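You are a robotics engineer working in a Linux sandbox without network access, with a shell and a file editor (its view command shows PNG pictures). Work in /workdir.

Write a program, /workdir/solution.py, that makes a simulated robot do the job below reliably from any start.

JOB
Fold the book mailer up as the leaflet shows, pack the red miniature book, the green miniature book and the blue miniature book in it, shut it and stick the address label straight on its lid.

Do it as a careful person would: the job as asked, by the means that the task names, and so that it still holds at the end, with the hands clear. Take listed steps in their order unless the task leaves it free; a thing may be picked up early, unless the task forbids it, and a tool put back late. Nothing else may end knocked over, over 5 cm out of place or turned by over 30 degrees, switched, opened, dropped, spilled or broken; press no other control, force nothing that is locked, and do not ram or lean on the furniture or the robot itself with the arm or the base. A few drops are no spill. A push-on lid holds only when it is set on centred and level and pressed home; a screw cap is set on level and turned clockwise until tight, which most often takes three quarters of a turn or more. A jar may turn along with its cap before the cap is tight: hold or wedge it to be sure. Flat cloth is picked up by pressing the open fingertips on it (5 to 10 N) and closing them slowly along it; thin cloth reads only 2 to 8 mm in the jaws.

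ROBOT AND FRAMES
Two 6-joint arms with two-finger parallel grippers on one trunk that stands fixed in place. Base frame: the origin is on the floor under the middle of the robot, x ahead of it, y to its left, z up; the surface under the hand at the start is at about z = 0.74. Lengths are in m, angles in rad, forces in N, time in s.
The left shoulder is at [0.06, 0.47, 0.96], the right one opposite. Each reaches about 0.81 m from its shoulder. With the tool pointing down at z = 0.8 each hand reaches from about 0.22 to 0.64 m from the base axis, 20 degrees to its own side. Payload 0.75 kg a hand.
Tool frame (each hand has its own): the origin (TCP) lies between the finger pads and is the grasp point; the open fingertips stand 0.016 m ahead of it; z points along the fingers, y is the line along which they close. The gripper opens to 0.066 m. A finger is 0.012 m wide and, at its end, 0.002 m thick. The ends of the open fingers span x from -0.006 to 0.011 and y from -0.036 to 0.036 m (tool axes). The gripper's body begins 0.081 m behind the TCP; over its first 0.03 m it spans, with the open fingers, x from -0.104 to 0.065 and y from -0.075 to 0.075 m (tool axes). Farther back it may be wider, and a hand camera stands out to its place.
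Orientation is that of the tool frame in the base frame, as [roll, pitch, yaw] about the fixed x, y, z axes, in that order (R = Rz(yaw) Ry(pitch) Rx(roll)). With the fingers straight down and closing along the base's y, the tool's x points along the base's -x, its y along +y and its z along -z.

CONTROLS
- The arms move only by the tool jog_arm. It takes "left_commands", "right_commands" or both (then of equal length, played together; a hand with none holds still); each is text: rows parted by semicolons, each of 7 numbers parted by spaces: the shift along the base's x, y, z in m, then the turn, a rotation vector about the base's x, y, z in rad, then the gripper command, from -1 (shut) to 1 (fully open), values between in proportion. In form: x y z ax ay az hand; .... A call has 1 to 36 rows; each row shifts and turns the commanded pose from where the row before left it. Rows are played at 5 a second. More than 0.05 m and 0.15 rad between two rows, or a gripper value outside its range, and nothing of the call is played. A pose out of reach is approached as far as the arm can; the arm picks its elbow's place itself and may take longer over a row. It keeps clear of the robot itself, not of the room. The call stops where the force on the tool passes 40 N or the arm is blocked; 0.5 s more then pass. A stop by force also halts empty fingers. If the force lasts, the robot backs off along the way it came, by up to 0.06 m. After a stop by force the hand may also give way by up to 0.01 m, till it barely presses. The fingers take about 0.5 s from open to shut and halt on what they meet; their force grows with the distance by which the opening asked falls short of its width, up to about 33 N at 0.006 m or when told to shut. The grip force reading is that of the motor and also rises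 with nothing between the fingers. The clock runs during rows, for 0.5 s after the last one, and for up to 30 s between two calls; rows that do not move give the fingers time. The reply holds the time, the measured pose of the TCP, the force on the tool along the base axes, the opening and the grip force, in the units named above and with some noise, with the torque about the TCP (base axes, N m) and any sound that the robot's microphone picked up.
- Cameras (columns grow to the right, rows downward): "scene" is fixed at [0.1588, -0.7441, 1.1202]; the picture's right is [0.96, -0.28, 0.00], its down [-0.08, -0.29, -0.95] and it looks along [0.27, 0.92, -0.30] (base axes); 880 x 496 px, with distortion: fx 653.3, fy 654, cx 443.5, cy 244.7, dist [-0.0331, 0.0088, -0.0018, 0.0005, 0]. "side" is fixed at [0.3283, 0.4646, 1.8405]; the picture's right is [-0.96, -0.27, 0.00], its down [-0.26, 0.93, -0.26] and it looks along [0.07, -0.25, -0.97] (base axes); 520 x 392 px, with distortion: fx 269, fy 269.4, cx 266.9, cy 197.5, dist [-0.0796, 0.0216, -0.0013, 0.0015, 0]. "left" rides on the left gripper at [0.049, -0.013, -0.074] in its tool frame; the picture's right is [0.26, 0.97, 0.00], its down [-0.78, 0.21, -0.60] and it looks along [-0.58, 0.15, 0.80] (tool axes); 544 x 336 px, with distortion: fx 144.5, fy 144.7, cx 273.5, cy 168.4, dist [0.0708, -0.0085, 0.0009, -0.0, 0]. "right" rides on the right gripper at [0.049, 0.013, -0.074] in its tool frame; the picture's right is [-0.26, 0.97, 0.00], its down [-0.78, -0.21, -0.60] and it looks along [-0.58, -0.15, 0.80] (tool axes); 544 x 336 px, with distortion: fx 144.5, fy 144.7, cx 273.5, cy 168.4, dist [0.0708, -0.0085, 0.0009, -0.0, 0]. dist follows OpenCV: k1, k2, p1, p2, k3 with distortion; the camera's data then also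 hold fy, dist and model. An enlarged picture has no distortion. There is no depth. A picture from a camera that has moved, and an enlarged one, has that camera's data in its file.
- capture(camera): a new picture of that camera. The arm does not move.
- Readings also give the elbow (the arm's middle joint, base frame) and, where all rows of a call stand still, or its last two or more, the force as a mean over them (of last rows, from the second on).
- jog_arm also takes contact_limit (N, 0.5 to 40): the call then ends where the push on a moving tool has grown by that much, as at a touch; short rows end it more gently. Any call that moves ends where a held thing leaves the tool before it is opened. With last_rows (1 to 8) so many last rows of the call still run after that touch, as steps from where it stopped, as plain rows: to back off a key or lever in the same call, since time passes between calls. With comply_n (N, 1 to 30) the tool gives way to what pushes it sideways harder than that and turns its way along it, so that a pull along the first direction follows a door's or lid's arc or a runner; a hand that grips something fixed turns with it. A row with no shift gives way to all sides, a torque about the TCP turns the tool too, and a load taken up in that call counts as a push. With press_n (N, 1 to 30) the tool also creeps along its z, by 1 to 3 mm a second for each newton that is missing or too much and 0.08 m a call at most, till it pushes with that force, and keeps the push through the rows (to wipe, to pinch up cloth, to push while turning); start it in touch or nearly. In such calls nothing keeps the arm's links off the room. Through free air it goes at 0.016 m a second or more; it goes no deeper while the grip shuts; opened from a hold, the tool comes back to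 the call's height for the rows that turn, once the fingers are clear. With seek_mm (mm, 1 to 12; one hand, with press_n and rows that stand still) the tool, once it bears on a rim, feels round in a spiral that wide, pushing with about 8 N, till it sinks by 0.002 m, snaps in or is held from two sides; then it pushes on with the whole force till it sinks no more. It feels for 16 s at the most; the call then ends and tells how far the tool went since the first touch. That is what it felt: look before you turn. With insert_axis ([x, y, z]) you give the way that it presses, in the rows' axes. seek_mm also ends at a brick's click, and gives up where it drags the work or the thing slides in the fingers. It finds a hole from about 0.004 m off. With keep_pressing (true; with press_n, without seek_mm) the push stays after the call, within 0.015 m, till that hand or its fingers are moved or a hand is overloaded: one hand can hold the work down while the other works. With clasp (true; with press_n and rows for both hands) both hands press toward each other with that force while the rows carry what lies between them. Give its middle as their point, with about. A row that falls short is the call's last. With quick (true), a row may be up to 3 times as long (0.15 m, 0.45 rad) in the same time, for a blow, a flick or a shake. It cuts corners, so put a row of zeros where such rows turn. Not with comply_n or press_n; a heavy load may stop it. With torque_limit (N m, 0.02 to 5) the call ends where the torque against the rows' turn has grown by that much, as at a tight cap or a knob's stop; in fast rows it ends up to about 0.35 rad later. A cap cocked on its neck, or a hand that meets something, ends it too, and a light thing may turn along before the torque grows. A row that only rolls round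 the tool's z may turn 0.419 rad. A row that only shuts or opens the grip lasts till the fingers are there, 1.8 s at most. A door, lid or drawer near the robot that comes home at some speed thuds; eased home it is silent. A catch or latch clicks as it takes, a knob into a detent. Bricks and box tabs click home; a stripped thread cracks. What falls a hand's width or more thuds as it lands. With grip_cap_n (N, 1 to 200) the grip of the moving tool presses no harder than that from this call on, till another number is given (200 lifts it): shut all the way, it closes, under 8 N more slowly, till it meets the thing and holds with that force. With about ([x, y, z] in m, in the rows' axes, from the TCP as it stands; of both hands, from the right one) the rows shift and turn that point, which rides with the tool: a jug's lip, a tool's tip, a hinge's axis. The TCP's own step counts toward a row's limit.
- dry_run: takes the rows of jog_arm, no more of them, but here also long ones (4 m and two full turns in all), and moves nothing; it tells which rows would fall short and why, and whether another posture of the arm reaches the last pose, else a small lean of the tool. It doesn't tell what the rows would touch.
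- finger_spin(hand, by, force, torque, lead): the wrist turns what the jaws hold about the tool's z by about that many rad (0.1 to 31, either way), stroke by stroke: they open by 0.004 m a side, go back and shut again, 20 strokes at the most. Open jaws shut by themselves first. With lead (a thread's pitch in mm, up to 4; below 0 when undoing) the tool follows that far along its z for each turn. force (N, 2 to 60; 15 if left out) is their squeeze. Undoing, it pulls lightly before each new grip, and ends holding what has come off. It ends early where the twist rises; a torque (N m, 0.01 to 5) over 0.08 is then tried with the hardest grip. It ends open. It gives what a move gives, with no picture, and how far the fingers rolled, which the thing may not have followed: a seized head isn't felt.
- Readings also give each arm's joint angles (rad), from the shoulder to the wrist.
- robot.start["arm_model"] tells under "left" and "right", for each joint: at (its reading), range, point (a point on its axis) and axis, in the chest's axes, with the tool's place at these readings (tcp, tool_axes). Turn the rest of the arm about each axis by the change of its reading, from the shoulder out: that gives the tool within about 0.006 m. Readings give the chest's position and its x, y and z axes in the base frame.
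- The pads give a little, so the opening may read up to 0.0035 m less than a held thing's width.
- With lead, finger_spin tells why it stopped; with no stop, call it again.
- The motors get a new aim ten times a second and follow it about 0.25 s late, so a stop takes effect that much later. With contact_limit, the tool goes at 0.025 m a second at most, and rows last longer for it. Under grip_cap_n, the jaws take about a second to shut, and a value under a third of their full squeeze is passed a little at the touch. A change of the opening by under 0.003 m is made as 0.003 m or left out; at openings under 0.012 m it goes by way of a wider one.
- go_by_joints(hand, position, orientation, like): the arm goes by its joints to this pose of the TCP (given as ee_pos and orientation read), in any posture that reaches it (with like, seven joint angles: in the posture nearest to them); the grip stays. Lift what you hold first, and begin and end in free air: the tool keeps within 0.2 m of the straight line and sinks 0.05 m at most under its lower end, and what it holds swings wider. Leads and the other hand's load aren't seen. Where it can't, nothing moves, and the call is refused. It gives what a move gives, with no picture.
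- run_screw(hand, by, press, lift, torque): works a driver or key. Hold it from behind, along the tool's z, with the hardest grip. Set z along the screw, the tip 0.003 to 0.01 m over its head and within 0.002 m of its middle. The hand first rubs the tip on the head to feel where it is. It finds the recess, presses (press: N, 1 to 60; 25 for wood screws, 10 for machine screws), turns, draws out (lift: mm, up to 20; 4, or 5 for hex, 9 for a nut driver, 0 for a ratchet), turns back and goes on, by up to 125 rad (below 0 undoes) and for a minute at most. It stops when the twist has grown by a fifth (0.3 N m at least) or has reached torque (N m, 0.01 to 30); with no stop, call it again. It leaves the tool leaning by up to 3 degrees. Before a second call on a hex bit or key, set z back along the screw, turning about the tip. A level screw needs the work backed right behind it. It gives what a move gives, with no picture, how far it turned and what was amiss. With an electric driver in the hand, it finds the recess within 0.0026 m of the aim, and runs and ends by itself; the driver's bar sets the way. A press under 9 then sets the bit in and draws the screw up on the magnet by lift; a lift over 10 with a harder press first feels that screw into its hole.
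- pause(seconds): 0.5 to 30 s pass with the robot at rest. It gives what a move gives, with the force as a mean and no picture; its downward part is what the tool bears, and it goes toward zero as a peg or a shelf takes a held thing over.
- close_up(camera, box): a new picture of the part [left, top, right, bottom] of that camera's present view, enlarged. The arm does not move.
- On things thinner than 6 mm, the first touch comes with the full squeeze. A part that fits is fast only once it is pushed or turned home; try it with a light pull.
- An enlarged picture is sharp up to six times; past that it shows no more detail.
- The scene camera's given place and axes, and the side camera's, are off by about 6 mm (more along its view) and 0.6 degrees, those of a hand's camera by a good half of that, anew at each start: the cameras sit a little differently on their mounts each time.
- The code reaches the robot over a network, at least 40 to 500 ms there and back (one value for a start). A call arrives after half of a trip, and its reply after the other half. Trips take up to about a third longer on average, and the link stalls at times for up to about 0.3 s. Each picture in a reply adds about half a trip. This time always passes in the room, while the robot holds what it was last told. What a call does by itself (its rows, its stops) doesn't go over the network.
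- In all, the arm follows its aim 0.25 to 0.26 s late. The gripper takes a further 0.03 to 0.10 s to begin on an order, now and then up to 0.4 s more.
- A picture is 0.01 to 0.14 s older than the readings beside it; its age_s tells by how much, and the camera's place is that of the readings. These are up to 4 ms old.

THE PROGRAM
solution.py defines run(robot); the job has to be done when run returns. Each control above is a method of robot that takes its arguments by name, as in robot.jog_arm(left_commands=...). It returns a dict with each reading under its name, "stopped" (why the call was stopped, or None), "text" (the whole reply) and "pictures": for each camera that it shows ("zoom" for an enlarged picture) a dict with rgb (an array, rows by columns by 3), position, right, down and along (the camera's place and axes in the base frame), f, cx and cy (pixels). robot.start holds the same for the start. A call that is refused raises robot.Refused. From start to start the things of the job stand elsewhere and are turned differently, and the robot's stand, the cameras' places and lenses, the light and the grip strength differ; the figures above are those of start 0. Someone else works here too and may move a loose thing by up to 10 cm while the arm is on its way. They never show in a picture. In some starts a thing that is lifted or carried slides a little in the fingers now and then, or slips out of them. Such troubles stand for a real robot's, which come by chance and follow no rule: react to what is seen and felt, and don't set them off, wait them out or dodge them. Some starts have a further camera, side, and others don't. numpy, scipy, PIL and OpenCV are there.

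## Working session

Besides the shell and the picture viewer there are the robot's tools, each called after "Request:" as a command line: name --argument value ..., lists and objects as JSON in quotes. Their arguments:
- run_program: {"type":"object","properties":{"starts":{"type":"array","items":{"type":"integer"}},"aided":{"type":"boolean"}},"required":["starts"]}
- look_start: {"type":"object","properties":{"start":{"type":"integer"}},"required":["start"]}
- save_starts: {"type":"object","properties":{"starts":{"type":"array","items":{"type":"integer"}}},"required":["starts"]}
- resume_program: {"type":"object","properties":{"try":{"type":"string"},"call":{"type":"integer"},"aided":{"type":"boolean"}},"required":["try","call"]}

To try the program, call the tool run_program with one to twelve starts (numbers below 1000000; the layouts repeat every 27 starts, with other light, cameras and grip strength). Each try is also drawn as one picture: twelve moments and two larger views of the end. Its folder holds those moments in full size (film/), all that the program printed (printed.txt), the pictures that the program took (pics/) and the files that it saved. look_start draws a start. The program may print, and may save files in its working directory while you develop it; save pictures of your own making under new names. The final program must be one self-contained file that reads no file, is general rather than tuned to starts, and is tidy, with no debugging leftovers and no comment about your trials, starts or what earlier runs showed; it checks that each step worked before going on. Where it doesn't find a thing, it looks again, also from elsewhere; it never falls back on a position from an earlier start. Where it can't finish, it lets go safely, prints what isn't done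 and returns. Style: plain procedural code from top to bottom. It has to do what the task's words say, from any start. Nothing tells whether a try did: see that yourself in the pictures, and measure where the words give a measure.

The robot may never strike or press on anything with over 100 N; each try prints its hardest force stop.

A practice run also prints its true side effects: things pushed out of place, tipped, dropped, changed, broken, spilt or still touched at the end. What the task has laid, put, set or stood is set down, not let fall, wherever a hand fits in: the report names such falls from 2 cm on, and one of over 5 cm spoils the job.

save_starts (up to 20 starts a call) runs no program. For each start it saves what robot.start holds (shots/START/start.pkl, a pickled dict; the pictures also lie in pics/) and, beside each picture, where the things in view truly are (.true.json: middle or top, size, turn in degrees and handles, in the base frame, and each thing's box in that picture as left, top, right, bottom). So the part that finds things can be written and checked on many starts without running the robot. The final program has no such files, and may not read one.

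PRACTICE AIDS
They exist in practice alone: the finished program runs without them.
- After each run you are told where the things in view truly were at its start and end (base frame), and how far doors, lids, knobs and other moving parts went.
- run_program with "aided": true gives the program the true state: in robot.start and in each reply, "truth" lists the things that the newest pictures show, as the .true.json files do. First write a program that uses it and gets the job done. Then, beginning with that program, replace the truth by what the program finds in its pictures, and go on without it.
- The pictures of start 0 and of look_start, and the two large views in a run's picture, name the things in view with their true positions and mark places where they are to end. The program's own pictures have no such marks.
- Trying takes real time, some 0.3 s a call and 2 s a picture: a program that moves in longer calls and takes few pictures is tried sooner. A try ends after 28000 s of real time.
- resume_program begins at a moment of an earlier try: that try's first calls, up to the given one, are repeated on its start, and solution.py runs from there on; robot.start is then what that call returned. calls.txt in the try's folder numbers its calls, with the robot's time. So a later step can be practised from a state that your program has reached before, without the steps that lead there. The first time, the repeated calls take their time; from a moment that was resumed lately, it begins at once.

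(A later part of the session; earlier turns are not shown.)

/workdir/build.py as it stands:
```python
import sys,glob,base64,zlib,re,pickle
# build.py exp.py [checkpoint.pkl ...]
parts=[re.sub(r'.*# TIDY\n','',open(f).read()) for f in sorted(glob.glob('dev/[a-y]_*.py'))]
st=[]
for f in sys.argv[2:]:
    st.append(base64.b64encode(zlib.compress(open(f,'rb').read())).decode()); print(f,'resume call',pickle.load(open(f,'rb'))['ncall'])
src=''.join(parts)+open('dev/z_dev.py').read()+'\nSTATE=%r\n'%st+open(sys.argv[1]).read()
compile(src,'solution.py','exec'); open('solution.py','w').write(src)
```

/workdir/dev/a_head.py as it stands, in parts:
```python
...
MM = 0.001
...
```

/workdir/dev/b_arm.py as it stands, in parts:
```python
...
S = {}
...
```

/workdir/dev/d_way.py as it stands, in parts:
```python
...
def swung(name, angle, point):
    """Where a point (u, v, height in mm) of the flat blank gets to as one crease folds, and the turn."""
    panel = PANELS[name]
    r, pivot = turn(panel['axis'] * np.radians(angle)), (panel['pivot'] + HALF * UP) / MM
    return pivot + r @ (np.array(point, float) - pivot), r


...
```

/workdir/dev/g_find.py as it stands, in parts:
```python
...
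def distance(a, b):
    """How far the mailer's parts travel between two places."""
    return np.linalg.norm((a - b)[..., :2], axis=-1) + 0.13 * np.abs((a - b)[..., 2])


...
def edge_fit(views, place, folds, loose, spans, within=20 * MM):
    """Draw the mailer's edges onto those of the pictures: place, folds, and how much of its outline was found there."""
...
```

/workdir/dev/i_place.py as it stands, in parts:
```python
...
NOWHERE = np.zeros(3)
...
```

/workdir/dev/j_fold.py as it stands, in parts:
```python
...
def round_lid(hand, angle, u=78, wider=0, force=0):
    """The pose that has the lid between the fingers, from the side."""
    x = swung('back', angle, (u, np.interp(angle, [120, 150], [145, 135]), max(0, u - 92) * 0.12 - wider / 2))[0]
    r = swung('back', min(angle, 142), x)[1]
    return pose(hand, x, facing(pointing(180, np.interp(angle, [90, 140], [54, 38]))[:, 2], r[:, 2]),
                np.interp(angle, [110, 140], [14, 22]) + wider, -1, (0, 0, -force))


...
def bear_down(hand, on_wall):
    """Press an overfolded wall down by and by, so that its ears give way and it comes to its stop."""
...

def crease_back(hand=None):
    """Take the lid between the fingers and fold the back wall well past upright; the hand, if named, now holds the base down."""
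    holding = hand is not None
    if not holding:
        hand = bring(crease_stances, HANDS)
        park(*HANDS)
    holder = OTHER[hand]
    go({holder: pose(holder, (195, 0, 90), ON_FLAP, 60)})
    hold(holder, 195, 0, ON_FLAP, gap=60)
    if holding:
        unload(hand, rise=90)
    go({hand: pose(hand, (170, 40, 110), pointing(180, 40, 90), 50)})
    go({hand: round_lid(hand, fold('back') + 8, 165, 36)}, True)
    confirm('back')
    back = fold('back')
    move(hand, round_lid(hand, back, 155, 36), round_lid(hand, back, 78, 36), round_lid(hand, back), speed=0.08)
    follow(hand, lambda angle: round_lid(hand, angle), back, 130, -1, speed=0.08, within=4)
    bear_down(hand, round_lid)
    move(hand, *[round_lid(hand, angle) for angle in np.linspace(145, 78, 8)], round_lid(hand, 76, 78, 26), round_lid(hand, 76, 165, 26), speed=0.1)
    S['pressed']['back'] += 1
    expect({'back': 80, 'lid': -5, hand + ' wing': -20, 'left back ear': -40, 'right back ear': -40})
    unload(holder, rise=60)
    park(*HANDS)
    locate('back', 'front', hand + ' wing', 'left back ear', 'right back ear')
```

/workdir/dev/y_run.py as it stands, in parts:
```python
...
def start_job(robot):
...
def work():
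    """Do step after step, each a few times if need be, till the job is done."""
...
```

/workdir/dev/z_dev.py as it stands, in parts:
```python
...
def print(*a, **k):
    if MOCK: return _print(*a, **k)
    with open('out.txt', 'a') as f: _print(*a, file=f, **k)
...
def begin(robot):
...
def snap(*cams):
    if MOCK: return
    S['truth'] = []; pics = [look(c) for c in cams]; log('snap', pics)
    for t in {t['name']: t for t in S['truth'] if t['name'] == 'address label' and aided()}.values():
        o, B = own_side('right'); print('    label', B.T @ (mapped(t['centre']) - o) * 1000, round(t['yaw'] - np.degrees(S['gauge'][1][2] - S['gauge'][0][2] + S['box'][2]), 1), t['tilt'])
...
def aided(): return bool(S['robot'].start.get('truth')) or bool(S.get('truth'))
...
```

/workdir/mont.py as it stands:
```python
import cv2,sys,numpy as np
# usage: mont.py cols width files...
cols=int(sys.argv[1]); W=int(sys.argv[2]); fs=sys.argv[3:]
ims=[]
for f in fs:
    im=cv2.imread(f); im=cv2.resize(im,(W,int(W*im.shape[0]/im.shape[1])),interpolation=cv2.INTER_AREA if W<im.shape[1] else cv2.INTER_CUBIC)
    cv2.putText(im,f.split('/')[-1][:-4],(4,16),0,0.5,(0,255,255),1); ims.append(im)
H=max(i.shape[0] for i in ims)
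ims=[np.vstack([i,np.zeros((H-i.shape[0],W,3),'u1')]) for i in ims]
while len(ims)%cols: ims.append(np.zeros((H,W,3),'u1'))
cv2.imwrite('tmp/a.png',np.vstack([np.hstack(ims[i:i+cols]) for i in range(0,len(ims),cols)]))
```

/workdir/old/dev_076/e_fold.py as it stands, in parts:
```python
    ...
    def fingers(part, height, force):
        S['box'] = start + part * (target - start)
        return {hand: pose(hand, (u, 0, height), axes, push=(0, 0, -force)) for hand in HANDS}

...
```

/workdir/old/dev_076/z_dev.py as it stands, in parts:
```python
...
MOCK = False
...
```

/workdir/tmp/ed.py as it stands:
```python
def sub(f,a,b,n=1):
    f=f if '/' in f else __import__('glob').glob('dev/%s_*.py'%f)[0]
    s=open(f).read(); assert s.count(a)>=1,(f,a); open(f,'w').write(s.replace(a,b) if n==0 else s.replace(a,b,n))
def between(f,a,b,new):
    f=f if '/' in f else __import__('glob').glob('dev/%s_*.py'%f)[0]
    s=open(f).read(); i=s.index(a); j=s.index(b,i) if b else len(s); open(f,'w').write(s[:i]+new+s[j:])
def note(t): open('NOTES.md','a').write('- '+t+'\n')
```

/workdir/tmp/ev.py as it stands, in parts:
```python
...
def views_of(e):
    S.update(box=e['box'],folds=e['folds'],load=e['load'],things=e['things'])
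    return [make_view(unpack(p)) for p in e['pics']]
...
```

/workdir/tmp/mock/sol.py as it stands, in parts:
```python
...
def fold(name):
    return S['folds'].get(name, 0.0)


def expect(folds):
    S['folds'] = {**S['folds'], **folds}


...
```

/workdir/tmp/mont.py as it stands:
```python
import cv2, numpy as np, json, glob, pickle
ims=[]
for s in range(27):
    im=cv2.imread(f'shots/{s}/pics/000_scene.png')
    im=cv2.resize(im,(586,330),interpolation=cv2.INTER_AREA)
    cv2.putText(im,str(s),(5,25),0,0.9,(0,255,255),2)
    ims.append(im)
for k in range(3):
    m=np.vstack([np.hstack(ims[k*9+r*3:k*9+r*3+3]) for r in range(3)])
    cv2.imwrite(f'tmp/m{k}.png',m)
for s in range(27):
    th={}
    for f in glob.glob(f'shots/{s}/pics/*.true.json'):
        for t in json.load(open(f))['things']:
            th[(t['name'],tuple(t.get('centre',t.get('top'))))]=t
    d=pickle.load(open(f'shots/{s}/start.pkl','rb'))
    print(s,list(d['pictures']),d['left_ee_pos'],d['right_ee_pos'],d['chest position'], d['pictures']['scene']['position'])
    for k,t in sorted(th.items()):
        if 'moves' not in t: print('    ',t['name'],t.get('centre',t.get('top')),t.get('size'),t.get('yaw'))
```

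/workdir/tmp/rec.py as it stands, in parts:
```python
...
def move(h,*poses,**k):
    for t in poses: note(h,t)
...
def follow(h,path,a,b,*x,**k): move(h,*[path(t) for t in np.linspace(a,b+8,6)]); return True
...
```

```bash
cd /workdir && python3 - <<'E'
exec(open('tmp/ed.py').read())
note("weak back crease: box swivels about holder during fork swing (v -7..-18); at -18 the fork lands on the lid's crease and jams -> locate mid-swing")
E
python3 mont.py 2 540 runs/120_start152/pics/194_right.png runs/120_start152/pics/193_scene.png runs/120_start152/pics/229_right.png runs/120_start152/pics/228_scene.png; cat dev/g_find.py
```

```text
# ---------------------------------------------------------------- finding the mailer, however it is folded

NAMES = list(PANELS)
FOLD_RANGE = {'base': (0, 60), 'back': (0, 100), 'front': (0, 100), 'lid': (-20, 93), 'wing': (-24, 113), 'outer': (0, 92)}
TUCK_REST = 55
FOLD_SPREAD = 1.2
VIEW_SPREAD = np.r_[[0.5 * MM] * 3, np.radians([0.14] * 3)]


def distance(a, b):
    """How far the mailer's parts travel between two places."""
    return np.linalg.norm((a - b)[..., :2], axis=-1) + 0.13 * np.abs((a - b)[..., 2])


def make_view(pic, doubt=1):
    """A picture made ready for fitting the mailer to it."""
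    mark_card(pic)
    height, width = pic['card'].shape
    p, R = camera_pose(pic)
    xy = np.stack(np.meshgrid(np.arange(3, width, 7), np.arange(3, height, 7)), -1).reshape(-1, 2)
    depth = arm_depth(pic)
    grain = 2 * MM * pic['f'] / max(np.linalg.norm(box_frame()[0] - p), 0.2)
    slopes = [cv2.Sobel(image, cv2.CV_32F, *order) / 8 for image in (pic['light'] / 0.05, pic['card'] / 0.3) for order in ((1, 0), (0, 1))]
    tensor = [cv2.GaussianBlur(slopes[a] * slopes[b] + slopes[a + 2] * slopes[b + 2], (0, 0), max(grain, 1.2)) for a, b in ((0, 0), (0, 1), (1, 1))]
    return dict(pic=pic, p=p, R=R, doubt=doubt, depth=depth, grain=max(grain, 1.5), tensor=tensor, rays=rays(pic, xy),
                card=pic['card'][xy[:, 1], xy[:, 0]], arms=depth[xy[:, 1], xy[:, 0]])


def placed_frames(place, folds):
    """The panels' rotations and shifts in the base frame."""
    o, B = box_frame(place)
    R, t = map(np.array, zip(*panel_frames(folds).values()))
    return B @ R, t @ B.T + o


def cast(frames, origin, directions):
    """For each ray, the distance to the first panel that it meets (9 for none), and that panel."""
    R, t = frames
    start, d = np.einsum('kji,kj->ki', R, origin - t), directions @ R
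    reach = -start[:, None, 2] / (d[..., 2] + 1e-12)
    cells = np.clip((start[:, None, :2] + reach[..., None] * d[..., :2]) / MM + 300.5, 0, 600).astype(int)
    reach = np.where((CHART[cells[..., 1], cells[..., 0]] == np.arange(len(R))[:, None]) & (reach > 0), reach, 9)
    return reach.min(0), reach.argmin(0)


def seen_edges(view, frames):
    """The panels' edges that the camera would see: points, panels, pixels, normals, and which lie against the room."""
    pic, p, R = view['pic'], view['p'], view['R']
    axes = frames[0][EDGE_PANEL]
    points, out = (axes @ EDGE[..., None])[..., 0] + frames[1][EDGE_PANEL], (axes @ EDGE_OUT[..., None])[..., 0]
    distance = np.linalg.norm(points - p, axis=1)
    ray, face = (points - p) / distance[:, None], axes[..., 2]
    aside = unit(cross(cross(out, face), ray))
    aside *= np.sign((aside * out).sum(1))[:, None]
    x = pixels(pic, ray @ R)
    keep = np.flatnonzero((np.abs((ray * face).sum(1)) > 0.12) & (ray @ R[:, 2] > 0.4) & (distance > 0.03)
                          & (sample(view['depth'], x) > distance))
    points, ray, aside, face, distance = points[keep], ray[keep], aside[keep], face[keep], distance[keep]
    inside = cast(frames, p, unit(points - MM * aside - p))[0]
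    outside, beyond = cast(frames, p, unit(points + 3.5 * MM * aside - p))
    outline = outside == 9
    apart = (outside > distance + 8 * MM) & (EDGE_BEYOND[keep] < 0) & (beyond != EDGE_PANEL[keep])
    seen = (inside > distance - 7 * MM) & (outline | apart)
    points = points + outline[:, None] * HALF * face * np.sign((face * aside).sum(1))[:, None]
    c = (points[seen] - p) @ R
    x = pixels(pic, c)
    across = unit(pixels(pic, c + cross(aside, ray)[seen] @ R * MM) - x + 1e-9)[:, ::-1] * [-1, 1]
    across *= np.sign(((pixels(pic, c + aside[seen] @ R * MM) - x) * across).sum(1))[:, None]
    return points[seen], EDGE_PANEL[keep][seen], x, across, outline[seen]


def likeness(views, place, folds, edges=True):
    """How well the mailer so placed and folded covers card and no table, with its edges on those of the pictures."""
    frames, score = placed_frames(place, folds), 0.0
    for view in views:
        covered = cast(frames, view['p'], view['rays'] @ view['R'].T)[0] < view['arms']
        card = view['card'][covered]
        score += np.minimum(card, 0.6 * card).sum() * 49 / (2 * view['grain']) ** 2
        if edges:
            _, _, x, across, _ = seen_edges(view, frames)
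            a, b, c = [sample(image, x, np.nan) for image in view['tensor']]
            strength = a * across[:, 0] ** 2 + 2 * b * across[:, 0] * across[:, 1] + c * across[:, 1] ** 2
            score += np.nansum(2 * strength / (strength + a + c - strength + 0.5) - 0.8)
    return score


def shift_search(views, place, folds, steps):
    """Shift and turn the mailer while that makes it match the pictures better; place and score."""
    best = likeness(views, place, folds, False)
    for step in steps:
        moves = [sign * step * MM * np.array(way) for way in ((1, 0, 0), (0, 1, 0), (0, 0, 8)) for sign in (1, -1)]
        for _ in range(8):
            scores = [likeness(views, place + m, folds, False) for m in moves]
            if max(scores) <= best + 1:
                break
            best, place = max(scores), place + moves[np.argmax(scores)]
    return place, best


def fold_range(name):
    return FOLD_RANGE.get(name.split()[-1], (-48, 113 if name in S['swept'] else 10))


def fold_search(views, place, folds, name):
    """The folds with one crease set to the angle that matches the pictures best; a slight doubt keeps what was expected."""
    angles = np.arange(*fold_range(name), 4.0)
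    tries = [{name: angle} for angle in angles]
    if name == 'lid' and 'tuck' in S['swept']:
        tries = [{name: angle, 'tuck': TUCK_REST} for angle in angles] + [{name: angle, 'tuck': 176 - angle} for angle in angles[angles > 58]]
    if name.endswith('outer'):
        top, inner = name.replace('outer', 'top'), name.replace('outer', 'inner')
        tries += [{name: a, top: b, inner: c} for a, b, c in [(0, 0, 0), (90, 90, 90)] + [
            (a, b, c) for a in range(25, 90, 8) for b, c in ((10, 0), (30, 0), (45, 10), (40, 25), (50, 45))]]

    def merit(trial):
        change = sum(abs(angle - folds.get(crease, 0.0)) for crease, angle in trial.items())
        return likeness(views, place, {**folds, **trial}) - min(12, change / 3)

    return {**folds, **max([{name: folds.get(name, 0.0)}] + tries, key=merit)}


def edge_fit(views, place, folds, loose, spans, within=20 * MM):
    """Draw the mailer's edges onto those of the pictures: place, folds, and how much of its outline was found there."""
    spread = np.r_[within, within, 8 * within, [np.radians(15 if name in loose else 0.01 if name == 'base' else FOLD_SPREAD) for name in NAMES],
                   np.concatenate([VIEW_SPREAD * view['doubt'] for view in views])]
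    start = np.r_[place, np.radians([folds.get(name, 0.0) for name in NAMES]), np.zeros(6 * len(views))]
    x, count = start.copy(), 3 + len(NAMES)
    for span in spans:
        frames = placed_frames(x[:3], dict(zip(NAMES, np.degrees(x[3:count]))))
        hinges = (frames[0] @ np.array([panel['axis'] for panel in PANELS.values()])[..., None])[..., 0]
        pivots = (frames[0] @ np.array([panel['pivot'] for panel in PANELS.values()])[..., None])[..., 0] + frames[1]
        parts = []
        for k, view in enumerate(views):
            own = slice(count + 6 * k, count + 6 * k + 6)
            pic, p, R = view['pic'], view['p'] + x[own][:3], turn(x[own][3:]) @ view['R']
            points, panels, xy, across, outline = seen_edges({**view, 'p': p, 'R': R}, frames)
            reach = int(np.ceil(span * view['grain'] / 2))
            light = edge_profile(pic['light'], xy, across, reach + 0.5)
            card = edge_profile(pic['card'], xy, across, reach + 3)
            step = np.nan_to_num(np.abs(light[:, 2:] - light[:, :-2]) * 100 * (np.minimum(card[:, 12:], card[:, :-12]) > -0.3))
            near = np.exp(-0.5 * np.linspace(-1, 1, step.shape[1]) ** 2)
            miss, strength = strongest(np.where(outline[:, None], outline_drop(pic, xy, across, reach), step) * near, reach)
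            told = outline & (np.abs(card[:, [2 * reach, 2 * reach + 12]]).min(1) > 0.3)
            slope = np.stack([((pixels(pic, (points + e - p) @ R) - xy) * across).sum(1) / 1e-5 for e in np.eye(3) * 1e-5], 1)
            J = np.zeros((len(points), len(x)))
            J[:, :2], J[:, 2] = slope[:, :2], cross(points - [*x[:2], 0], slope)[:, 2]
            J[:, 3:count] = (cross(points[:, None] - pivots, slope[:, None]) * hinges).sum(2) * CARRIES[:, panels].T
            J[:, own] = -np.c_[slope, cross(points - p, slope)]
            scale = np.maximum(np.linalg.norm(slope, axis=1) * MM, 0.7)
            parts.append((J / scale[:, None], miss / scale, (strength > 2) * np.where(outline, 0.5, 0.15), told))
        J, miss, weight, told = map(np.concatenate, zip(*parts))
        step = np.zeros(len(x))
        for part in (1, 0.7, 0.5, 0.4, 0.3):
            w = weight / (1 + ((miss - J @ step) / max(span * part, 1.5)) ** 2) ** 2
            step = np.linalg.solve((J.T * w) @ J + np.diag(spread ** -2), (J.T * w) @ miss - (x - start) / spread ** 2)
        x += step
    found = int((told & (w > 0.12)).sum())
    folds = dict(zip(NAMES, np.degrees(x[3:count])))
    return x[:3], {**folds, **{name: np.clip(folds[name], *fold_range(name)) for name in loose}}, found, found / max(told.sum(), 1)


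def fit_mailer(views, place, folds, loose):
    """Place and folds that match the pictures, starting from a guess; also how many outline points agree, and their share."""
    place = shift_search(views, place, folds, (12, 6, 3))[0]
    if loose:
        place = edge_fit(views, place, folds, (), (10, 6, 4))[0]
    for _ in range(2):
        before = folds
        for name in loose:
            folds = fold_search(views, place, folds, name)
        if all(abs(folds[name] - before.get(name, 0)) < 10 for name in loose):
            break
        place = edge_fit(views, shift_search(views, place, folds, (6, 3))[0], folds, (), (8, 5))[0]
    return edge_fit(views, place, folds, loose, (10, 7, 5, 4, 3))


def fit_in_place(views, place, folds, loose):
    """The fit for a mailer that has stayed where it was."""
    for name in loose:
        folds = fold_search(views, place, folds, name)
    return edge_fit(views, place, folds, loose, (10, 7, 5, 4, 3), 2 * MM)


def search_mailer(views, place, folds, loose):
    """The best fit from guesses all round a place."""
    steps = np.arange(-0.125, 0.13, 0.025)
    guesses = place + np.stack(np.meshgrid(steps, steps, np.radians([-22, 0, 22])), -1).reshape(-1, 3)
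    best = np.argsort([-likeness(views, guess, folds, False) for guess in guesses])[:3]
    return max((fit_mailer(views, guess, folds, loose) for guess in guesses[best]), key=lambda fit: likeness(views, *fit[:2]))


def agrees(fit, share):
    return fit[2] >= 15 and fit[3] >= share


def best_fit(views, place, folds, loose, untouched, held):
    """The mailer's fit; one that the robot has not moved is taken to be in place unless it fits clearly better elsewhere."""
    staying = fit_in_place(views, place, folds, loose) if untouched else None
    if untouched and held:
        return staying
    fit = fit_mailer(views, place, folds, loose)
    if not (agrees(fit, 0.45) and fit[2] >= 30 or held):
        fit = max(fit, search_mailer(views, place, folds, loose), key=lambda fit: likeness(views, *fit[:2]))
    return staying if untouched and (distance(place, fit[0]) < 8 * MM or fit[2] * fit[3] < 1.3 * staying[2] * staying[3]) else fit
```

View /workdir/tmp/a.png

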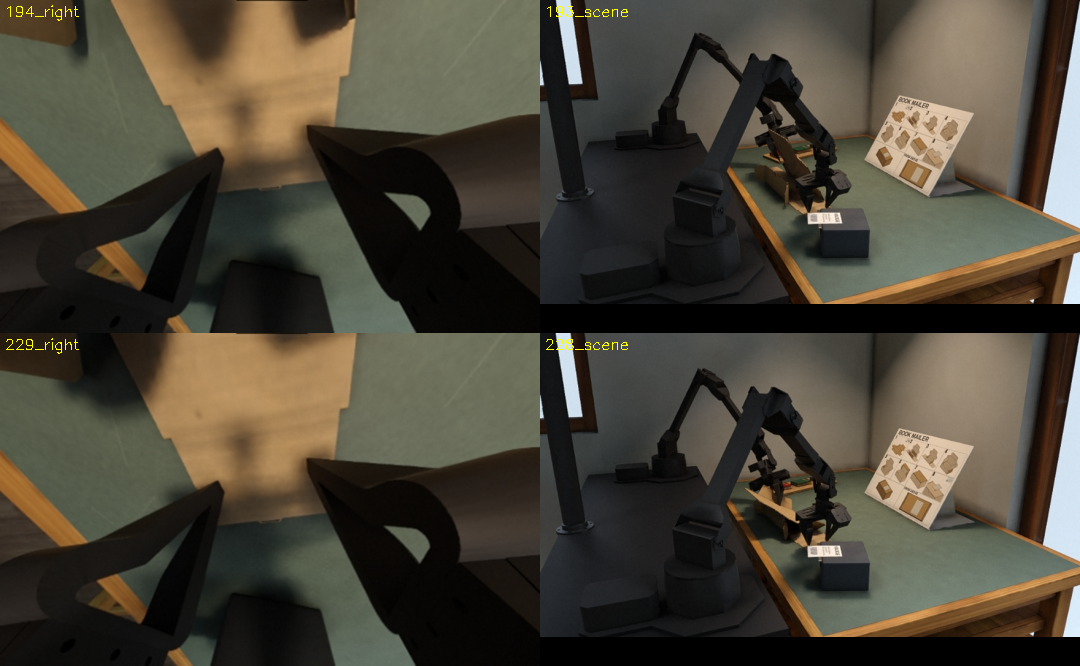

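```bash
cd /workdir && python3 - <<'E'
exec(open('tmp/ed.py').read())
sub('j',"""    x = swung('back', angle, (u, np.interp(angle, [120, 150], [145, 135]), max(0, u - 92) * 0.12 - wider / 2))[0]
""","""    along_wing = max(0, u - 92) * np.radians(fold(hand + ' wing'))
    x = swung('back', angle, (u, np.interp(angle, [100, 150], [145, 127]), along_wing - wider / 2))[0]
""")
sub('j',"""    follow(hand, lambda angle: round_lid(hand, angle), back, 130, -1, speed=0.08, within=4)
    bear_down(hand, round_lid)
    move(hand, *[round_lid(hand, angle) for angle in np.linspace(145, 78, 8)], round_lid(hand, 76, 78, 26), round_lid(hand, 76, 165, 26), speed=0.1)
""","""    before = seen_by(holder)
    follow(hand, lambda angle: round_lid(hand, angle), back, 130, -1, speed=0.08, within=4)
    expect({'back': 125})
    swivel = seen_by(holder) - before
    print('   swivel', (before - S['box']) * [1000, 1000, 57.3], swivel * [1000, 1000, 57.3])  # DEV
    if distance(swivel, NOWHERE) < 45 * MM:
        S['box'] = S['box'] + swivel
    bear_down(hand, round_lid)
    move(hand, *[round_lid(hand, angle) for angle in np.linspace(145, 72, 8)], round_lid(hand, 70, 78, 26), round_lid(hand, 70, 165, 26), speed=0.1)
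""")
sub('j',"""def crease_back(hand=None):""",'''def seen_by(holder):
    """The mailer's place as the hand sees it that holds its side flap down; the mailer may swivel about those fingers."""
    return edge_fit(views_of([holder]), S['box'], S['folds'], (), (20, 14, 10, 7, 5, 4, 3))[0]


def crease_back(hand=None):''')
E
cat > exp/t.py <<'E'
def run(robot):
    global STOP
    STOP = lambda name, n: not name.startswith(('raise the back', 'raise the front', 'crease the back'))
    robot = begin(robot)
    try:
        start_job(robot)
        try: work()
        except SystemExit: pass
        print('again'); crease_back()
    except Trouble as t: print('trouble', t)
E
python3 build.py exp/t.py && python3 mock.py 3 | tail -5; grep -n "def look" -A32 dev/e_cam.py
```

```text
   plan back_stances right 20 None
>> raise the front wall [29, 68s] 330,20,-90 B35 RW9
   plan front_stances left 22 [410.  10. -90.]
   plan front_stances left 22 None
time 147.60000000000005
114:def look(name, points=None):
115-    """A new picture; enlarged round the points where they take up little of the camera's view."""
116-    if points is not None:
117-        lens = dict(S['lens'][name], q=S['q'])
118-        p, R = camera_pose(lens)
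119-        xy = pixels(lens, (points - p) @ R)
120-        size = np.array(lens['rgb'].shape[1::-1])
121-        low, high = np.clip(xy.min(0), 0, size), np.clip(xy.max(0), 0, size)
122-        half = max(((high - low) / size).max(), 0.25) * size / 2
123-        if half[0] < 0.33 * size[0]:
124-            middle = np.clip((low + high) / 2, half, size - half)
125-            box = [int(x) for x in (*(middle - half), *(middle + half))]
126-            return note_arms(S['robot'].close_up(camera=name, box=box)['pictures']['zoom'], name)
127-    return note_arms(S['robot'].capture(camera=name)['pictures'][name], name)
128-
129-
130-def level(z):
131-    """A level surface: the function that gives its points for their x and y."""
132-    return lambda xy: np.concatenate([xy, np.full_like(xy[..., :1], z)], -1)
133-
134-
135-def find_shape(views, outlines, surface, low, high, cell, yaws):
136-    """Where between two corners outlines on a surface best match views (picture, likeness): place and score."""
137-    radius = int(max(np.linalg.norm(outline, axis=1).max() for outline in outlines) / cell) + 6
138-    x, y = np.meshgrid(*[np.arange(a - radius * cell, b + (radius + 1) * cell, cell) for a, b in zip(low, high)])
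139-    total = sum(sample_at(pic, likeness, surface(np.dstack([x, y]))) for pic, likeness in views).astype('f4')
140-    best = (-np.inf, None)
141-    for yaw in yaws:
142-        shape = np.zeros((2 * radius + 1,) * 2, 'u1')
143-        for outline in outlines:
144-            corners = outline @ about_z(yaw)[:2, :2].T / cell + radius
145-            cv2.fillPoly(shape, [np.round(corners * 16).astype('i4')], 1, shift=4)
146-        template = (2.0 * shape - cv2.dilate(shape, np.ones((11, 11)))) / shape.sum()Traceback (most recent call last):
  File "solution.py", line 1567, in seen_by
    return edge_fit(views_of([holder]), S['box'], S['folds'], (), (20, 14, 10, 7, 5, 4, 3))[0]
                    ~~~~~~~~^^^^^^^^^^
  File "solution.py", line 1206, in views_of
    return [make_view(look(name, around if name in HANDS else None), 3 if name in S['pinch'] else 1) for name in cameras]
            ~~~~~~~~~^^^^^^^^^^^^^^^^^^^^^^^^^^^^^^^^^^^^^^^^^^^^^^^^^^^^^^^^^^^^^^^^^^^^^^^^^^^^^^^
  File "solution.py", line 938, in make_view
    mark_card(pic)
    ~~~~~~~~~^^^^^
  File "solution.py", line 796, in mark_card
    red, green, blue = cv2.split(cv2.GaussianBlur(pic['rgb'].astype('f4'), (0, 0), 0.7))
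                                                  ~~~^^^^^^^
TypeError: 'NoneType' object is not subscriptable
```

```bash
cd /workdir && cat >> dev/z_dev.py <<'E'
_seen_by = seen_by
def seen_by(holder):
    if MOCK: return S['box']
    if aided(): snap(holder)
    return _seen_by(holder)
E
python3 build.py exp/t.py && python3 mock.py 3 | tail -5
```

```text
>> bend the left wing back [80, 179s] 410,10,-90 B80 F92 LBE-40 LFE-40 L-5 RBE-40 RFE-40 RW-20
again
   plan crease_stances right 22 None
   swivel [0. 0. 0.] [0. 0. 0.]
time 229.8000000000001
```

Request:
run_program --starts '[152,136,154,156,63]' --aided true

```text
start 152: the program ran to its end; ended at 440 s after 274 calls; force stops 2, the hardest at 40 N; side effects: none; picture: runs/121_start152/film.png
truly, at the start (base frame, m): book mailer middle [0.374, 0.081, 0.741], turned -115.0 degrees; miniature book middle [0.492, 0.41, 0.76], turned -76.0 degrees; book mailer inside top [0.378, 0.079, 0.743], turned -115.0 degrees; miniature book middle [0.595, 0.441, 0.76], turned -73.0 degrees; miniature book middle [0.698, 0.473, 0.76], turned -70.0 degrees; address label middle [0.364, -0.325, 0.815], turned -111.0 degrees; book mailer right outer wall middle [0.318, -0.042, 0.741], turned to -0.0 degrees (shut 90.0, open 0.0); book mailer right back ear middle [0.397, -0.065, 0.741], turned to 0.0 degrees (shut 90.0, open 0.0); book mailer right wall top middle [0.303, -0.073, 0.741], turned to -0.0 degrees (shut 90.0, open 0.0); book mailer right inner wall middle [0.289, -0.104, 0.741], turned to -0.0 degrees (shut 90.0, open 0.0); book mailer right front ear middle [0.249, 0.004, 0.741], turned to -0.0 degrees (shut 90.0, open 0.0); book mailer back wall middle [0.45, 0.046,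 0.741], turned to -0.0 degrees (shut 90.0, open 0.0); book mailer right lid wing middle [0.475, -0.092, 0.741], turned to 0.0 degrees (shut 90.0, open 0.0); book mailer front wall middle [0.299, 0.115, 0.741], turned to 0.0 degrees (shut 90.0, open 0.0); book mailer lid middle [0.523, 0.012, 0.741], turned to -0.0 degrees (shut 90.0, open 0.0); book mailer left front ear middle [0.351, 0.226, 0.741], turned to -0.0 degrees (shut 90.0, open 0.0)
truly, at the end (base frame, m): book mailer middle [0.389, 0.063, 0.741], turned -86.0 degrees; miniature book middle [0.492, 0.41, 0.76], turned -76.0 degrees; book mailer inside top [0.393, 0.064, 0.743], turned -86.0 degrees; miniature book middle [0.595, 0.441, 0.76], turned -73.0 degrees; miniature book middle [0.698, 0.473, 0.76], turned -70.0 degrees; address label middle [0.364, -0.325, 0.815], turned -111.0 degrees; book mailer right lid wing middle [0.471, -0.046, 0.852], turned to -15.9 degrees (shut 90.0, open 0.0); book mailer left lid wing middle [0.456, 0.182, 0.852], turned to -18.2 degrees (shut 90.0, open 0.0); book mailer right inner wall middle [0.403, -0.14, 0.742], turned to 0.4 degrees (shut 90.0, open 0.0); book mailer right front ear middle [0.328, -0.061, 0.768], turned to -29.4 degrees (shut 90.0, open 0.0); book mailer left front ear middle [0.313, 0.178, 0.768], turned to -29.2 degrees (shut 90.0, open 0.0); book mailer left inner wall middle [0.376, 0.267, 0.742], turned to 0.4 degrees (shut 90.0, open 0.0); book mailer right wall top middle [0.4, -0.106, 0.742], turned to 0.1 degrees (shut 90.0, open 0.0); book mailer left wall top middle [0.378, 0.233, 0.742], turned to -0.5 degrees (shut 90.0, open 0.0); book mailer right back ear middle [0.466, -0.049, 0.77], turned to -40.3 degrees (shut 90.0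, open 0.0); book mailer right outer wall middle [0.398, -0.071, 0.742], turned to 0.0 degrees (shut 90.0, open 0.0)
truly, parts that move: book mailer right outer wall turns from 90 (shut) to 0 (open) degrees: -0 at the start, -0.6 to 1.6 on the way, 0 at the end; book mailer right back ear turns from 90 (shut) to 0 (open) degrees: 0 at the start, -73.1 to 0.1 on the way, -40.3 at the end; book mailer right wall top turns from 90 (shut) to 0 (open) degrees: -0 at the start, -0.4 to 0.1 on the way, 0.1 at the end; book mailer right inner wall turns from 90 (shut) to 0 (open) degrees: -0 at the start, -0 to 0.5 on the way, 0.4 at the end; book mailer right front ear turns from 90 (shut) to 0 (open) degrees: -0 at the start, -66.6 to -0 on the way, -29.4 at the end; book mailer back wall turns from 90 (shut) to 0 (open) degrees: -0 at the start, -0 to 125.4 on the way, 84.2 at the end; book mailer right lid wing turns from 90 (shut) to 0 (open) degrees: 0 at the start, -46.1 to 0.5 on the way, -15.9 at the end; book mailer front wall turns from 90 (shut) to 0 (open) degrees: 0 at the start, 0 to 158.1 on the way, 77.3 at the end

start 136: the program ran to its end; ended at 357 s after 224 calls; force stops 1, the hardest at 40 N; side effects: none; picture: runs/121_start136/film.png
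truly, at the start (base frame, m): book mailer middle [0.299, 0.062, 0.741], turned -113.0 degrees; miniature book middle [0.384, 0.587, 0.76], turned -166.0 degrees; book mailer inside top [0.302, 0.06, 0.743], turned -113.0 degrees; miniature book middle [0.415, 0.484, 0.76], turned -163.0 degrees; miniature book middle [0.446, 0.38, 0.76], turned -160.0 degrees; address label middle [0.335, -0.321, 0.815], turned -54.0 degrees; book mailer back wall middle [0.375, 0.03, 0.741], turned to -0.0 degrees (shut 90.0, open 0.0); book mailer right outer wall middle [0.246, -0.063, 0.741], turned to -0.0 degrees (shut 90.0, open 0.0); book mailer front wall middle [0.222, 0.094, 0.741], turned to 0.0 degrees (shut 90.0, open 0.0); book mailer right back ear middle [0.326, -0.083, 0.741], turned to 0.0 degrees (shut 90.0, open 0.0); book mailer right front ear middle [0.176, -0.019, 0.741], turned to -0.0 degrees (shut 90.0, open 0.0); book mailer right wall top middle [0.233, -0.095, 0.741], turned to -0.0 degrees (shut 90.0, open 0.0); book mailer right inner wall middle [0.219, -0.126, 0.741], turned to -0.0 degrees (shut 90.0, open 0.0); book mailer lid middle [0.45, -0.002, 0.741], turned to -0.0 degrees (shut 90.0, open 0.0); book mailer left outer wall middle [0.351, 0.186, 0.741], turned to -0.0 degrees (shut 90.0, open 0.0); book mailer right lid wing middle [0.405, -0.108, 0.741], turned to 0.0 degrees (shut 90.0, open 0.0)
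truly, at the end (base frame, m): book mailer middle [0.397, 0.056, 0.742], turned -81.0 degrees; miniature book middle [0.384, 0.587, 0.76], turned -166.0 degrees; book mailer inside top [0.401, 0.056, 0.743], turned -81.0 degrees; miniature book middle [0.415, 0.484, 0.76], turned -163.0 degrees; miniature book middle [0.446, 0.38, 0.76], turned -160.0 degrees; address label middle [0.335, -0.321, 0.815], turned -54.0 degrees; book mailer left lid wing middle [0.462, 0.182, 0.85], turned to -16.6 degrees (shut 90.0, open 0.0); book mailer right lid wing middle [0.493, -0.046, 0.851], turned to -0.0 degrees (shut 90.0, open 0.0); book mailer right inner wall middle [0.43, -0.146, 0.742], turned to 0.3 degrees (shut 90.0, open 0.0); book mailer left inner wall middle [0.365, 0.257, 0.742], turned to -0.0 degrees (shut 90.0, open 0.0); book mailer right front ear middle [0.347, -0.072, 0.769], turned to -36.7 degrees (shut 90.0, open 0.0); book mailer right wall top middle [0.425, -0.112, 0.742], turned to 0.2 degrees (shut 90.0, open 0.0); book mailer left wall top middle [0.37, 0.223, 0.742], turned to 0.1 degrees (shut 90.0, open 0.0); book mailer left front ear middle [0.309, 0.161, 0.769], turned to -36.5 degrees (shut 90.0, open 0.0); book mailer left back ear middle [0.448, 0.183, 0.769], turned to -36.8 degrees (shut 90.0, open 0.0); book mailer left outer wall middle [0.376, 0.189, 0.742], turned to 0.0 degrees (shut 90.0, open 0.0)
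truly, parts that move: book mailer back wall turns from 90 (shut) to 0 (open) degrees: -0 at the start, -0 to 87.8 on the way, 87.8 at the end; book mailer right outer wall turns from 90 (shut) to 0 (open) degrees: -0 at the start, -0.6 to 1 on the way, 0 at the end; book mailer front wall turns from 90 (shut) to 0 (open) degrees: 0 at the start, 0 to 160 on the way, 79.7 at the end; book mailer right back ear turns from 90 (shut) to 0 (open) degrees: 0 at the start, -68.6 to 0.1 on the way, -36.8 at the end; book mailer right front ear turns from 90 (shut) to 0 (open) degrees: -0 at the start, -74 to -0 on the way, -36.7 at the end; book mailer right wall top turns from 90 (shut) to 0 (open) degrees: -0 at the start, -0.4 to 0.2 on the way, 0.2 at the end; book mailer right inner wall turns from 90 (shut) to 0 (open) degrees: -0 at the start, -0 to 0.4 on the way, 0.3 at the end; book mailer lid turns from 90 (shut) to 0 (open) degrees: -0 at the start, -17.6 to 2.2 on the way, -17.1 at the end

start 154: the program ran to its end; ended at 360 s after 194 calls; force stops 0; side effects: none; picture: runs/121_start154/film.png
truly, at the start (base frame, m): book mailer middle [0.349, 0.08, 0.741], turned -112.0 degrees; miniature book middle [0.409, 0.383, 0.76], turned -82.0 degrees; book mailer inside top [0.353, 0.078, 0.743], turned -112.0 degrees; miniature book middle [0.515, 0.405, 0.76], turned -79.0 degrees; miniature book middle [0.62, 0.426, 0.76], turned -76.0 degrees; address label middle [0.338, -0.321, 0.815], turned -102.0 degrees; book mailer right outer wall middle [0.298, -0.045, 0.741], turned to -0.0 degrees (shut 90.0, open 0.0); book mailer right front ear middle [0.227, -0.002, 0.741], turned to -0.0 degrees (shut 90.0, open 0.0);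 book mailer right wall top middle [0.284, -0.077, 0.741], turned to -0.0 degrees (shut 90.0, open 0.0); book mailer right inner wall middle [0.272, -0.109, 0.741], turned to -0.0 degrees (shut 90.0, open 0.0); book mailer left inner wall middle [0.426, 0.269, 0.741], turned to -0.0 degrees (shut 90.0, open 0.0); book board middle [0.515, 0.405, 0.746], turned -79.0 degrees; book mailer right back ear middle [0.378, -0.064, 0.741], turned to 0.0 degrees (shut 90.0, open 0.0); book mailer front wall middle [0.272, 0.111, 0.741], turned to 0.0 degrees (shut 90.0, open 0.0); book mailer left wall top middle [0.413, 0.237, 0.741], turned to -0.0 degrees (shut 90.0, open 0.0); book mailer left front ear middle [0.32, 0.224, 0.741], turned to -0.0 degrees (shut 90.0, open 0.0)
truly, at the end (base frame, m): book mailer middle [0.403, 0.059, 0.742], turned -84.0 degrees; miniature book middle [0.408, 0.386, 0.76], turned -82.0 degrees; book mailer inside top [0.407, 0.06, 0.743], turned -84.0 degrees; miniature book middle [0.514, 0.406, 0.76], turned -79.0 degrees; miniature book middle [0.62, 0.427, 0.76], turned -76.0 degrees; address label middle [0.338, -0.321, 0.815], turned -102.0 degrees; book mailer left lid wing middle [0.477, 0.181, 0.849], turned to -18.0 degrees (shut 90.0, open 0.0); book mailer right lid wing middle [0.494, -0.047, 0.851], turned to -0.0 degrees (shut 90.0, open 0.0); book mailer left inner wall middle [0.382, 0.262, 0.742], turned to -0.1 degrees (shut 90.0, open 0.0); book mailer right inner wall middle [0.424, -0.144, 0.742], turned to 0.3 degrees (shut 90.0, open 0.0); book mailer right front ear middle [0.345, -0.065, 0.769], turned to -39.9 degrees (shut 90.0, open 0.0); book mailer left front ear middle [0.321, 0.169, 0.769], turned to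 -38.4 degrees (shut 90.0, open 0.0); book mailer left wall top middle [0.386, 0.228, 0.742], turned to 0.1 degrees (shut 90.0, open 0.0); book mailer right wall top middle [0.421, -0.11, 0.742], turned to 0.3 degrees (shut 90.0, open 0.0); book mailer left back ear middle [0.462, 0.184, 0.769], turned to -37.7 degrees (shut 90.0, open 0.0); book mailer left outer wall middle [0.389, 0.193, 0.742], turned to 0.0 degrees (shut 90.0, open 0.0)
truly, parts that move: book mailer right outer wall turns from 90 (shut) to 0 (open) degrees: -0 at the start, -0.7 to 2.4 on the way, 0 at the end; book mailer right front ear turns from 90 (shut) to 0 (open) degrees: -0 at the start, -76.2 to -0 on the way, -39.9 at the end; book mailer right wall top turns from 90 (shut) to 0 (open) degrees: -0 at the start, -0.5 to 0.3 on the way, 0.3 at the end; book mailer right inner wall turns from 90 (shut) to 0 (open) degrees: -0 at the start, -0 to 0.5 on the way, 0.3 at the end; book mailer left inner wall turns from 90 (shut) to 0 (open) degrees: -0 at the start, -0.1 to -0 on the way, -0.1 at the end; book mailer right back ear turns from 90 (shut) to 0 (open) degrees: 0 at the start, -55.3 to 0.1 on the way, -37.8 at the end; book mailer front wall turns from 90 (shut) to 0 (open) degrees: 0 at the start, 0 to 160.6 on the way, 80.2 at the end; book mailer left wall top turns from 90 (shut) to 0 (open) degrees: -0 at the start, -0 to 0.1 on the way, 0.1 at the end

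start 156: the program ran to its end; ended at 385 s after 245 calls; force stops 0; side effects: none; picture: runs/121_start156/film.png
truly, at the start (base frame, m): book mailer middle [0.383, 0.097, 0.741], turned -60.0 degrees; miniature book middle [0.587, 0.496, 0.76], turned 125.0 degrees; book mailer inside top [0.386, 0.099, 0.743], turned -60.0 degrees; miniature book middle [0.501, 0.431, 0.76], turned 128.0 degrees; miniature book middle [0.416, 0.365, 0.76], turned 131.0 degrees; address label middle [0.379, -0.344, 0.815], turned -55.0 degrees; book board middle [0.501, 0.431, 0.746], turned 128.0 degrees; book mailer left lid wing middle [0.467, 0.279, 0.741], turned to 0.0 degrees (shut 90.0, open 0.0); book mailer left back ear middle [0.392, 0.244, 0.741], turned to 0.0 degrees (shut 90.0, open 0.0); book mailer front wall middle [0.311, 0.056, 0.741], turned to 0.0 degrees (shut 90.0, open 0.0); book mailer right front ear middle [0.374, -0.05, 0.741], turned to -0.0 degrees (shut 90.0, open 0.0); book mailer left inner wall middle [0.281, 0.273, 0.741], turned to -0.0 degrees (shut 90.0, open 0.0); book mailer left wall top middle [0.298, 0.244, 0.741], turned to -0.0 degrees (shut 90.0, open 0.0); book mailer tuck flap middle [0.592, 0.218, 0.741], turned to -0.0 degrees (shut 90.0, open 0.0); book mailer lid middle [0.525, 0.179, 0.741], turned to -0.0 degrees (shut 90.0, open 0.0); book mailer left outer wall middle [0.315, 0.214, 0.741], turned to -0.0 degrees (shut 90.0, open 0.0)
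truly, at the end (base frame, m): book mailer middle [0.403, 0.032, 0.742], turned -93.0 degrees; miniature book middle [0.587, 0.496, 0.76], turned 125.0 degrees; book mailer inside top [0.407, 0.031, 0.743], turned -93.0 degrees; miniature book middle [0.501, 0.431, 0.76], turned 128.0 degrees; miniature book middle [0.416, 0.365, 0.76], turned 131.0 degrees; address label middle [0.379, -0.344, 0.815], turned -55.0 degrees; book mailer left lid wing middle [0.492, 0.142, 0.849], turned to -17.8 degrees (shut 90.0, open 0.0); book mailer right lid wing middle [0.481, -0.086, 0.85], turned to -15.8 degrees (shut 90.0, open 0.0); book mailer left inner wall middle [0.412, 0.235, 0.742], turned to 0.3 degrees (shut 90.0, open 0.0); book mailer left front ear middle [0.338, 0.152, 0.769], turned to -38.9 degrees (shut 90.0, open 0.0); book mailer right inner wall middle [0.394, -0.172, 0.742], turned to 0.3 degrees (shut 90.0, open 0.0); book mailer right front ear middle [0.327, -0.083, 0.769], turned to -39.0 degrees (shut 90.0, open 0.0); book mailer left wall top middle [0.411, 0.201, 0.742], turned to -0.2 degrees (shut 90.0, open 0.0); book mailer right wall top middle [0.395, -0.138, 0.742], turned to -0.1 degrees (shut 90.0, open 0.0); book mailer left back ear middle [0.479, 0.146, 0.769], turned to -36.4 degrees (shut 90.0, open 0.0); book mailer left outer wall middle [0.409, 0.166, 0.742], turned to 0.0 degrees (shut 90.0, open 0.0)
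truly, parts that move: book mailer left lid wing turns from 90 (shut) to 0 (open) degrees: 0 at the start, -50.7 to 0.4 on the way, -17.8 at the end; book mailer left back ear turns from 90 (shut) to 0 (open) degrees: 0 at the start, -70.4 to 0.1 on the way, -36.4 at the end; book mailer front wall turns from 90 (shut) to 0 (open) degrees: 0 at the start, 0 to 160.2 on the way, 79.9 at the end; book mailer right front ear turns from 90 (shut) to 0 (open) degrees: -0 at the start, -75 to -0 on the way, -39 at the end; book mailer left inner wall turns from 90 (shut) to 0 (open) degrees: -0 at the start, -0 to 0.4 on the way, 0.3 at the end; book mailer left wall top turns from 90 (shut) to 0 (open) degrees: -0 at the start, -0.4 to 0.2 on the way, -0.2 at the end; book mailer tuck flap turns from 90 (shut) to 0 (open) degrees: -0 at the start, -0 to 0.1 on the way, 0 at the end; book mailer lid turns from 90 (shut) to 0 (open) degrees: -0 at the start, -18.7 to 2.2 on the way, -5.7 at the end

start 63: the program ran to its end; ended at 342 s after 230 calls; force stops 0; side effects: none; picture: runs/121_start63/film.png
truly, at the start (base frame, m): book mailer middle [0.35, 0.075, 0.741], turned -123.0 degrees; miniature book middle [0.506, 0.328, 0.76], turned -40.0 degrees; book mailer inside top [0.353, 0.073, 0.743], turned -123.0 degrees; miniature book middle [0.571, 0.415, 0.76], turned -37.0 degrees; miniature book middle [0.636, 0.501, 0.76], turned -34.0 degrees; address label middle [0.396, -0.253, 0.815], turned -104.0 degrees; book mailer left inner wall middle [0.46, 0.247, 0.741], turned to -0.0 degrees (shut 90.0, open 0.0); book mailer left front ear middle [0.347, 0.222, 0.741], turned to -0.0 degrees (shut 90.0, open 0.0); book mailer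 right outer wall middle [0.278, -0.039, 0.741], turned to -0.0 degrees (shut 90.0, open 0.0); book mailer left wall top middle [0.441, 0.219, 0.741], turned to -0.0 degrees (shut 90.0, open 0.0); book mailer right wall top middle [0.259, -0.068, 0.741], turned to -0.0 degrees (shut 90.0, open 0.0); book mailer right back ear middle [0.353, -0.072, 0.741], turned to 0.0 degrees (shut 90.0, open 0.0); book mailer right front ear middle [0.215, 0.016, 0.741], turned to -0.0 degrees (shut 90.0, open 0.0); book mailer right inner wall middle [0.241, -0.097, 0.741], turned to -0.0 degrees (shut 90.0, open 0.0); book mailer left outer wall middle [0.423, 0.189, 0.741], turned to -0.0 degrees (shut 90.0, open 0.0); book board middle [0.571, 0.415, 0.746], turned -37.0 degrees
truly, at the end (base frame, m): book mailer middle [0.437, 0.058, 0.741], turned -69.0 degrees; miniature book middle [0.506, 0.328, 0.76], turned -40.0 degrees; book mailer inside top [0.441, 0.059, 0.743], turned -69.0 degrees; miniature book middle [0.571, 0.415, 0.76], turned -37.0 degrees; miniature book middle [0.636, 0.501, 0.76], turned -34.0 degrees; address label middle [0.396, -0.253, 0.815], turned -104.0 degrees; book mailer left lid wing middle [0.467, 0.193, 0.851], turned to -13.0 degrees (shut 90.0, open 0.0); book mailer right lid wing middle [0.546, -0.023, 0.852], turned to -0.0 degrees (shut 90.0, open 0.0); book mailer right inner wall middle [0.511, -0.132, 0.742], turned to 0.4 degrees (shut 90.0, open 0.0); book mailer right front ear middle [0.414, -0.077, 0.769], turned to -39.8 degrees (shut 90.0, open 0.0); book mailer left inner wall middle [0.363, 0.248, 0.742], turned to -0.1 degrees (shut 90.0, open 0.0); book mailer right wall top middle [0.499, -0.1, 0.742], turned to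 -0.3 degrees (shut 90.0, open 0.0); book mailer left front ear middle [0.329, 0.142, 0.769], turned to -39.5 degrees (shut 90.0, open 0.0); book mailer left wall top middle [0.376, 0.216, 0.742], turned to 0.1 degrees (shut 90.0, open 0.0); label feeder middle [0.438, -0.264, 0.777], turned -104.0 degrees; book mailer left back ear middle [0.458, 0.194, 0.769], turned to -33.5 degrees (shut 90.0, open 0.0)
truly, parts that move: book mailer left inner wall turns from 90 (shut) to 0 (open) degrees: -0 at the start, -0.1 to -0 on the way, -0.1 at the end; book mailer left front ear turns from 90 (shut) to 0 (open) degrees: -0 at the start, -76.2 to -0 on the way, -39.5 at the end; book mailer right outer wall turns from 90 (shut) to 0 (open) degrees: -0 at the start, -0.1 to -0 on the way, 0 at the end; book mailer left wall top turns from 90 (shut) to 0 (open) degrees: -0 at the start, -0 to 0.1 on the way, 0.1 at the end; book mailer right wall top turns from 90 (shut) to 0 (open) degrees: -0 at the start, -0.4 to 0.1 on the way, -0.3 at the end; book mailer right back ear turns from 90 (shut) to 0 (open) degrees: 0 at the start, -54.2 to 0.1 on the way, -33.6 at the end; book mailer right front ear turns from 90 (shut) to 0 (open) degrees: -0 at the start, -76.2 to -0 on the way, -39.8 at the end; book mailer right inner wall turns from 90 (shut) to 0 (open) degrees: -0 at the start, -0 to 0.4 on the way, 0.4 at the end
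```

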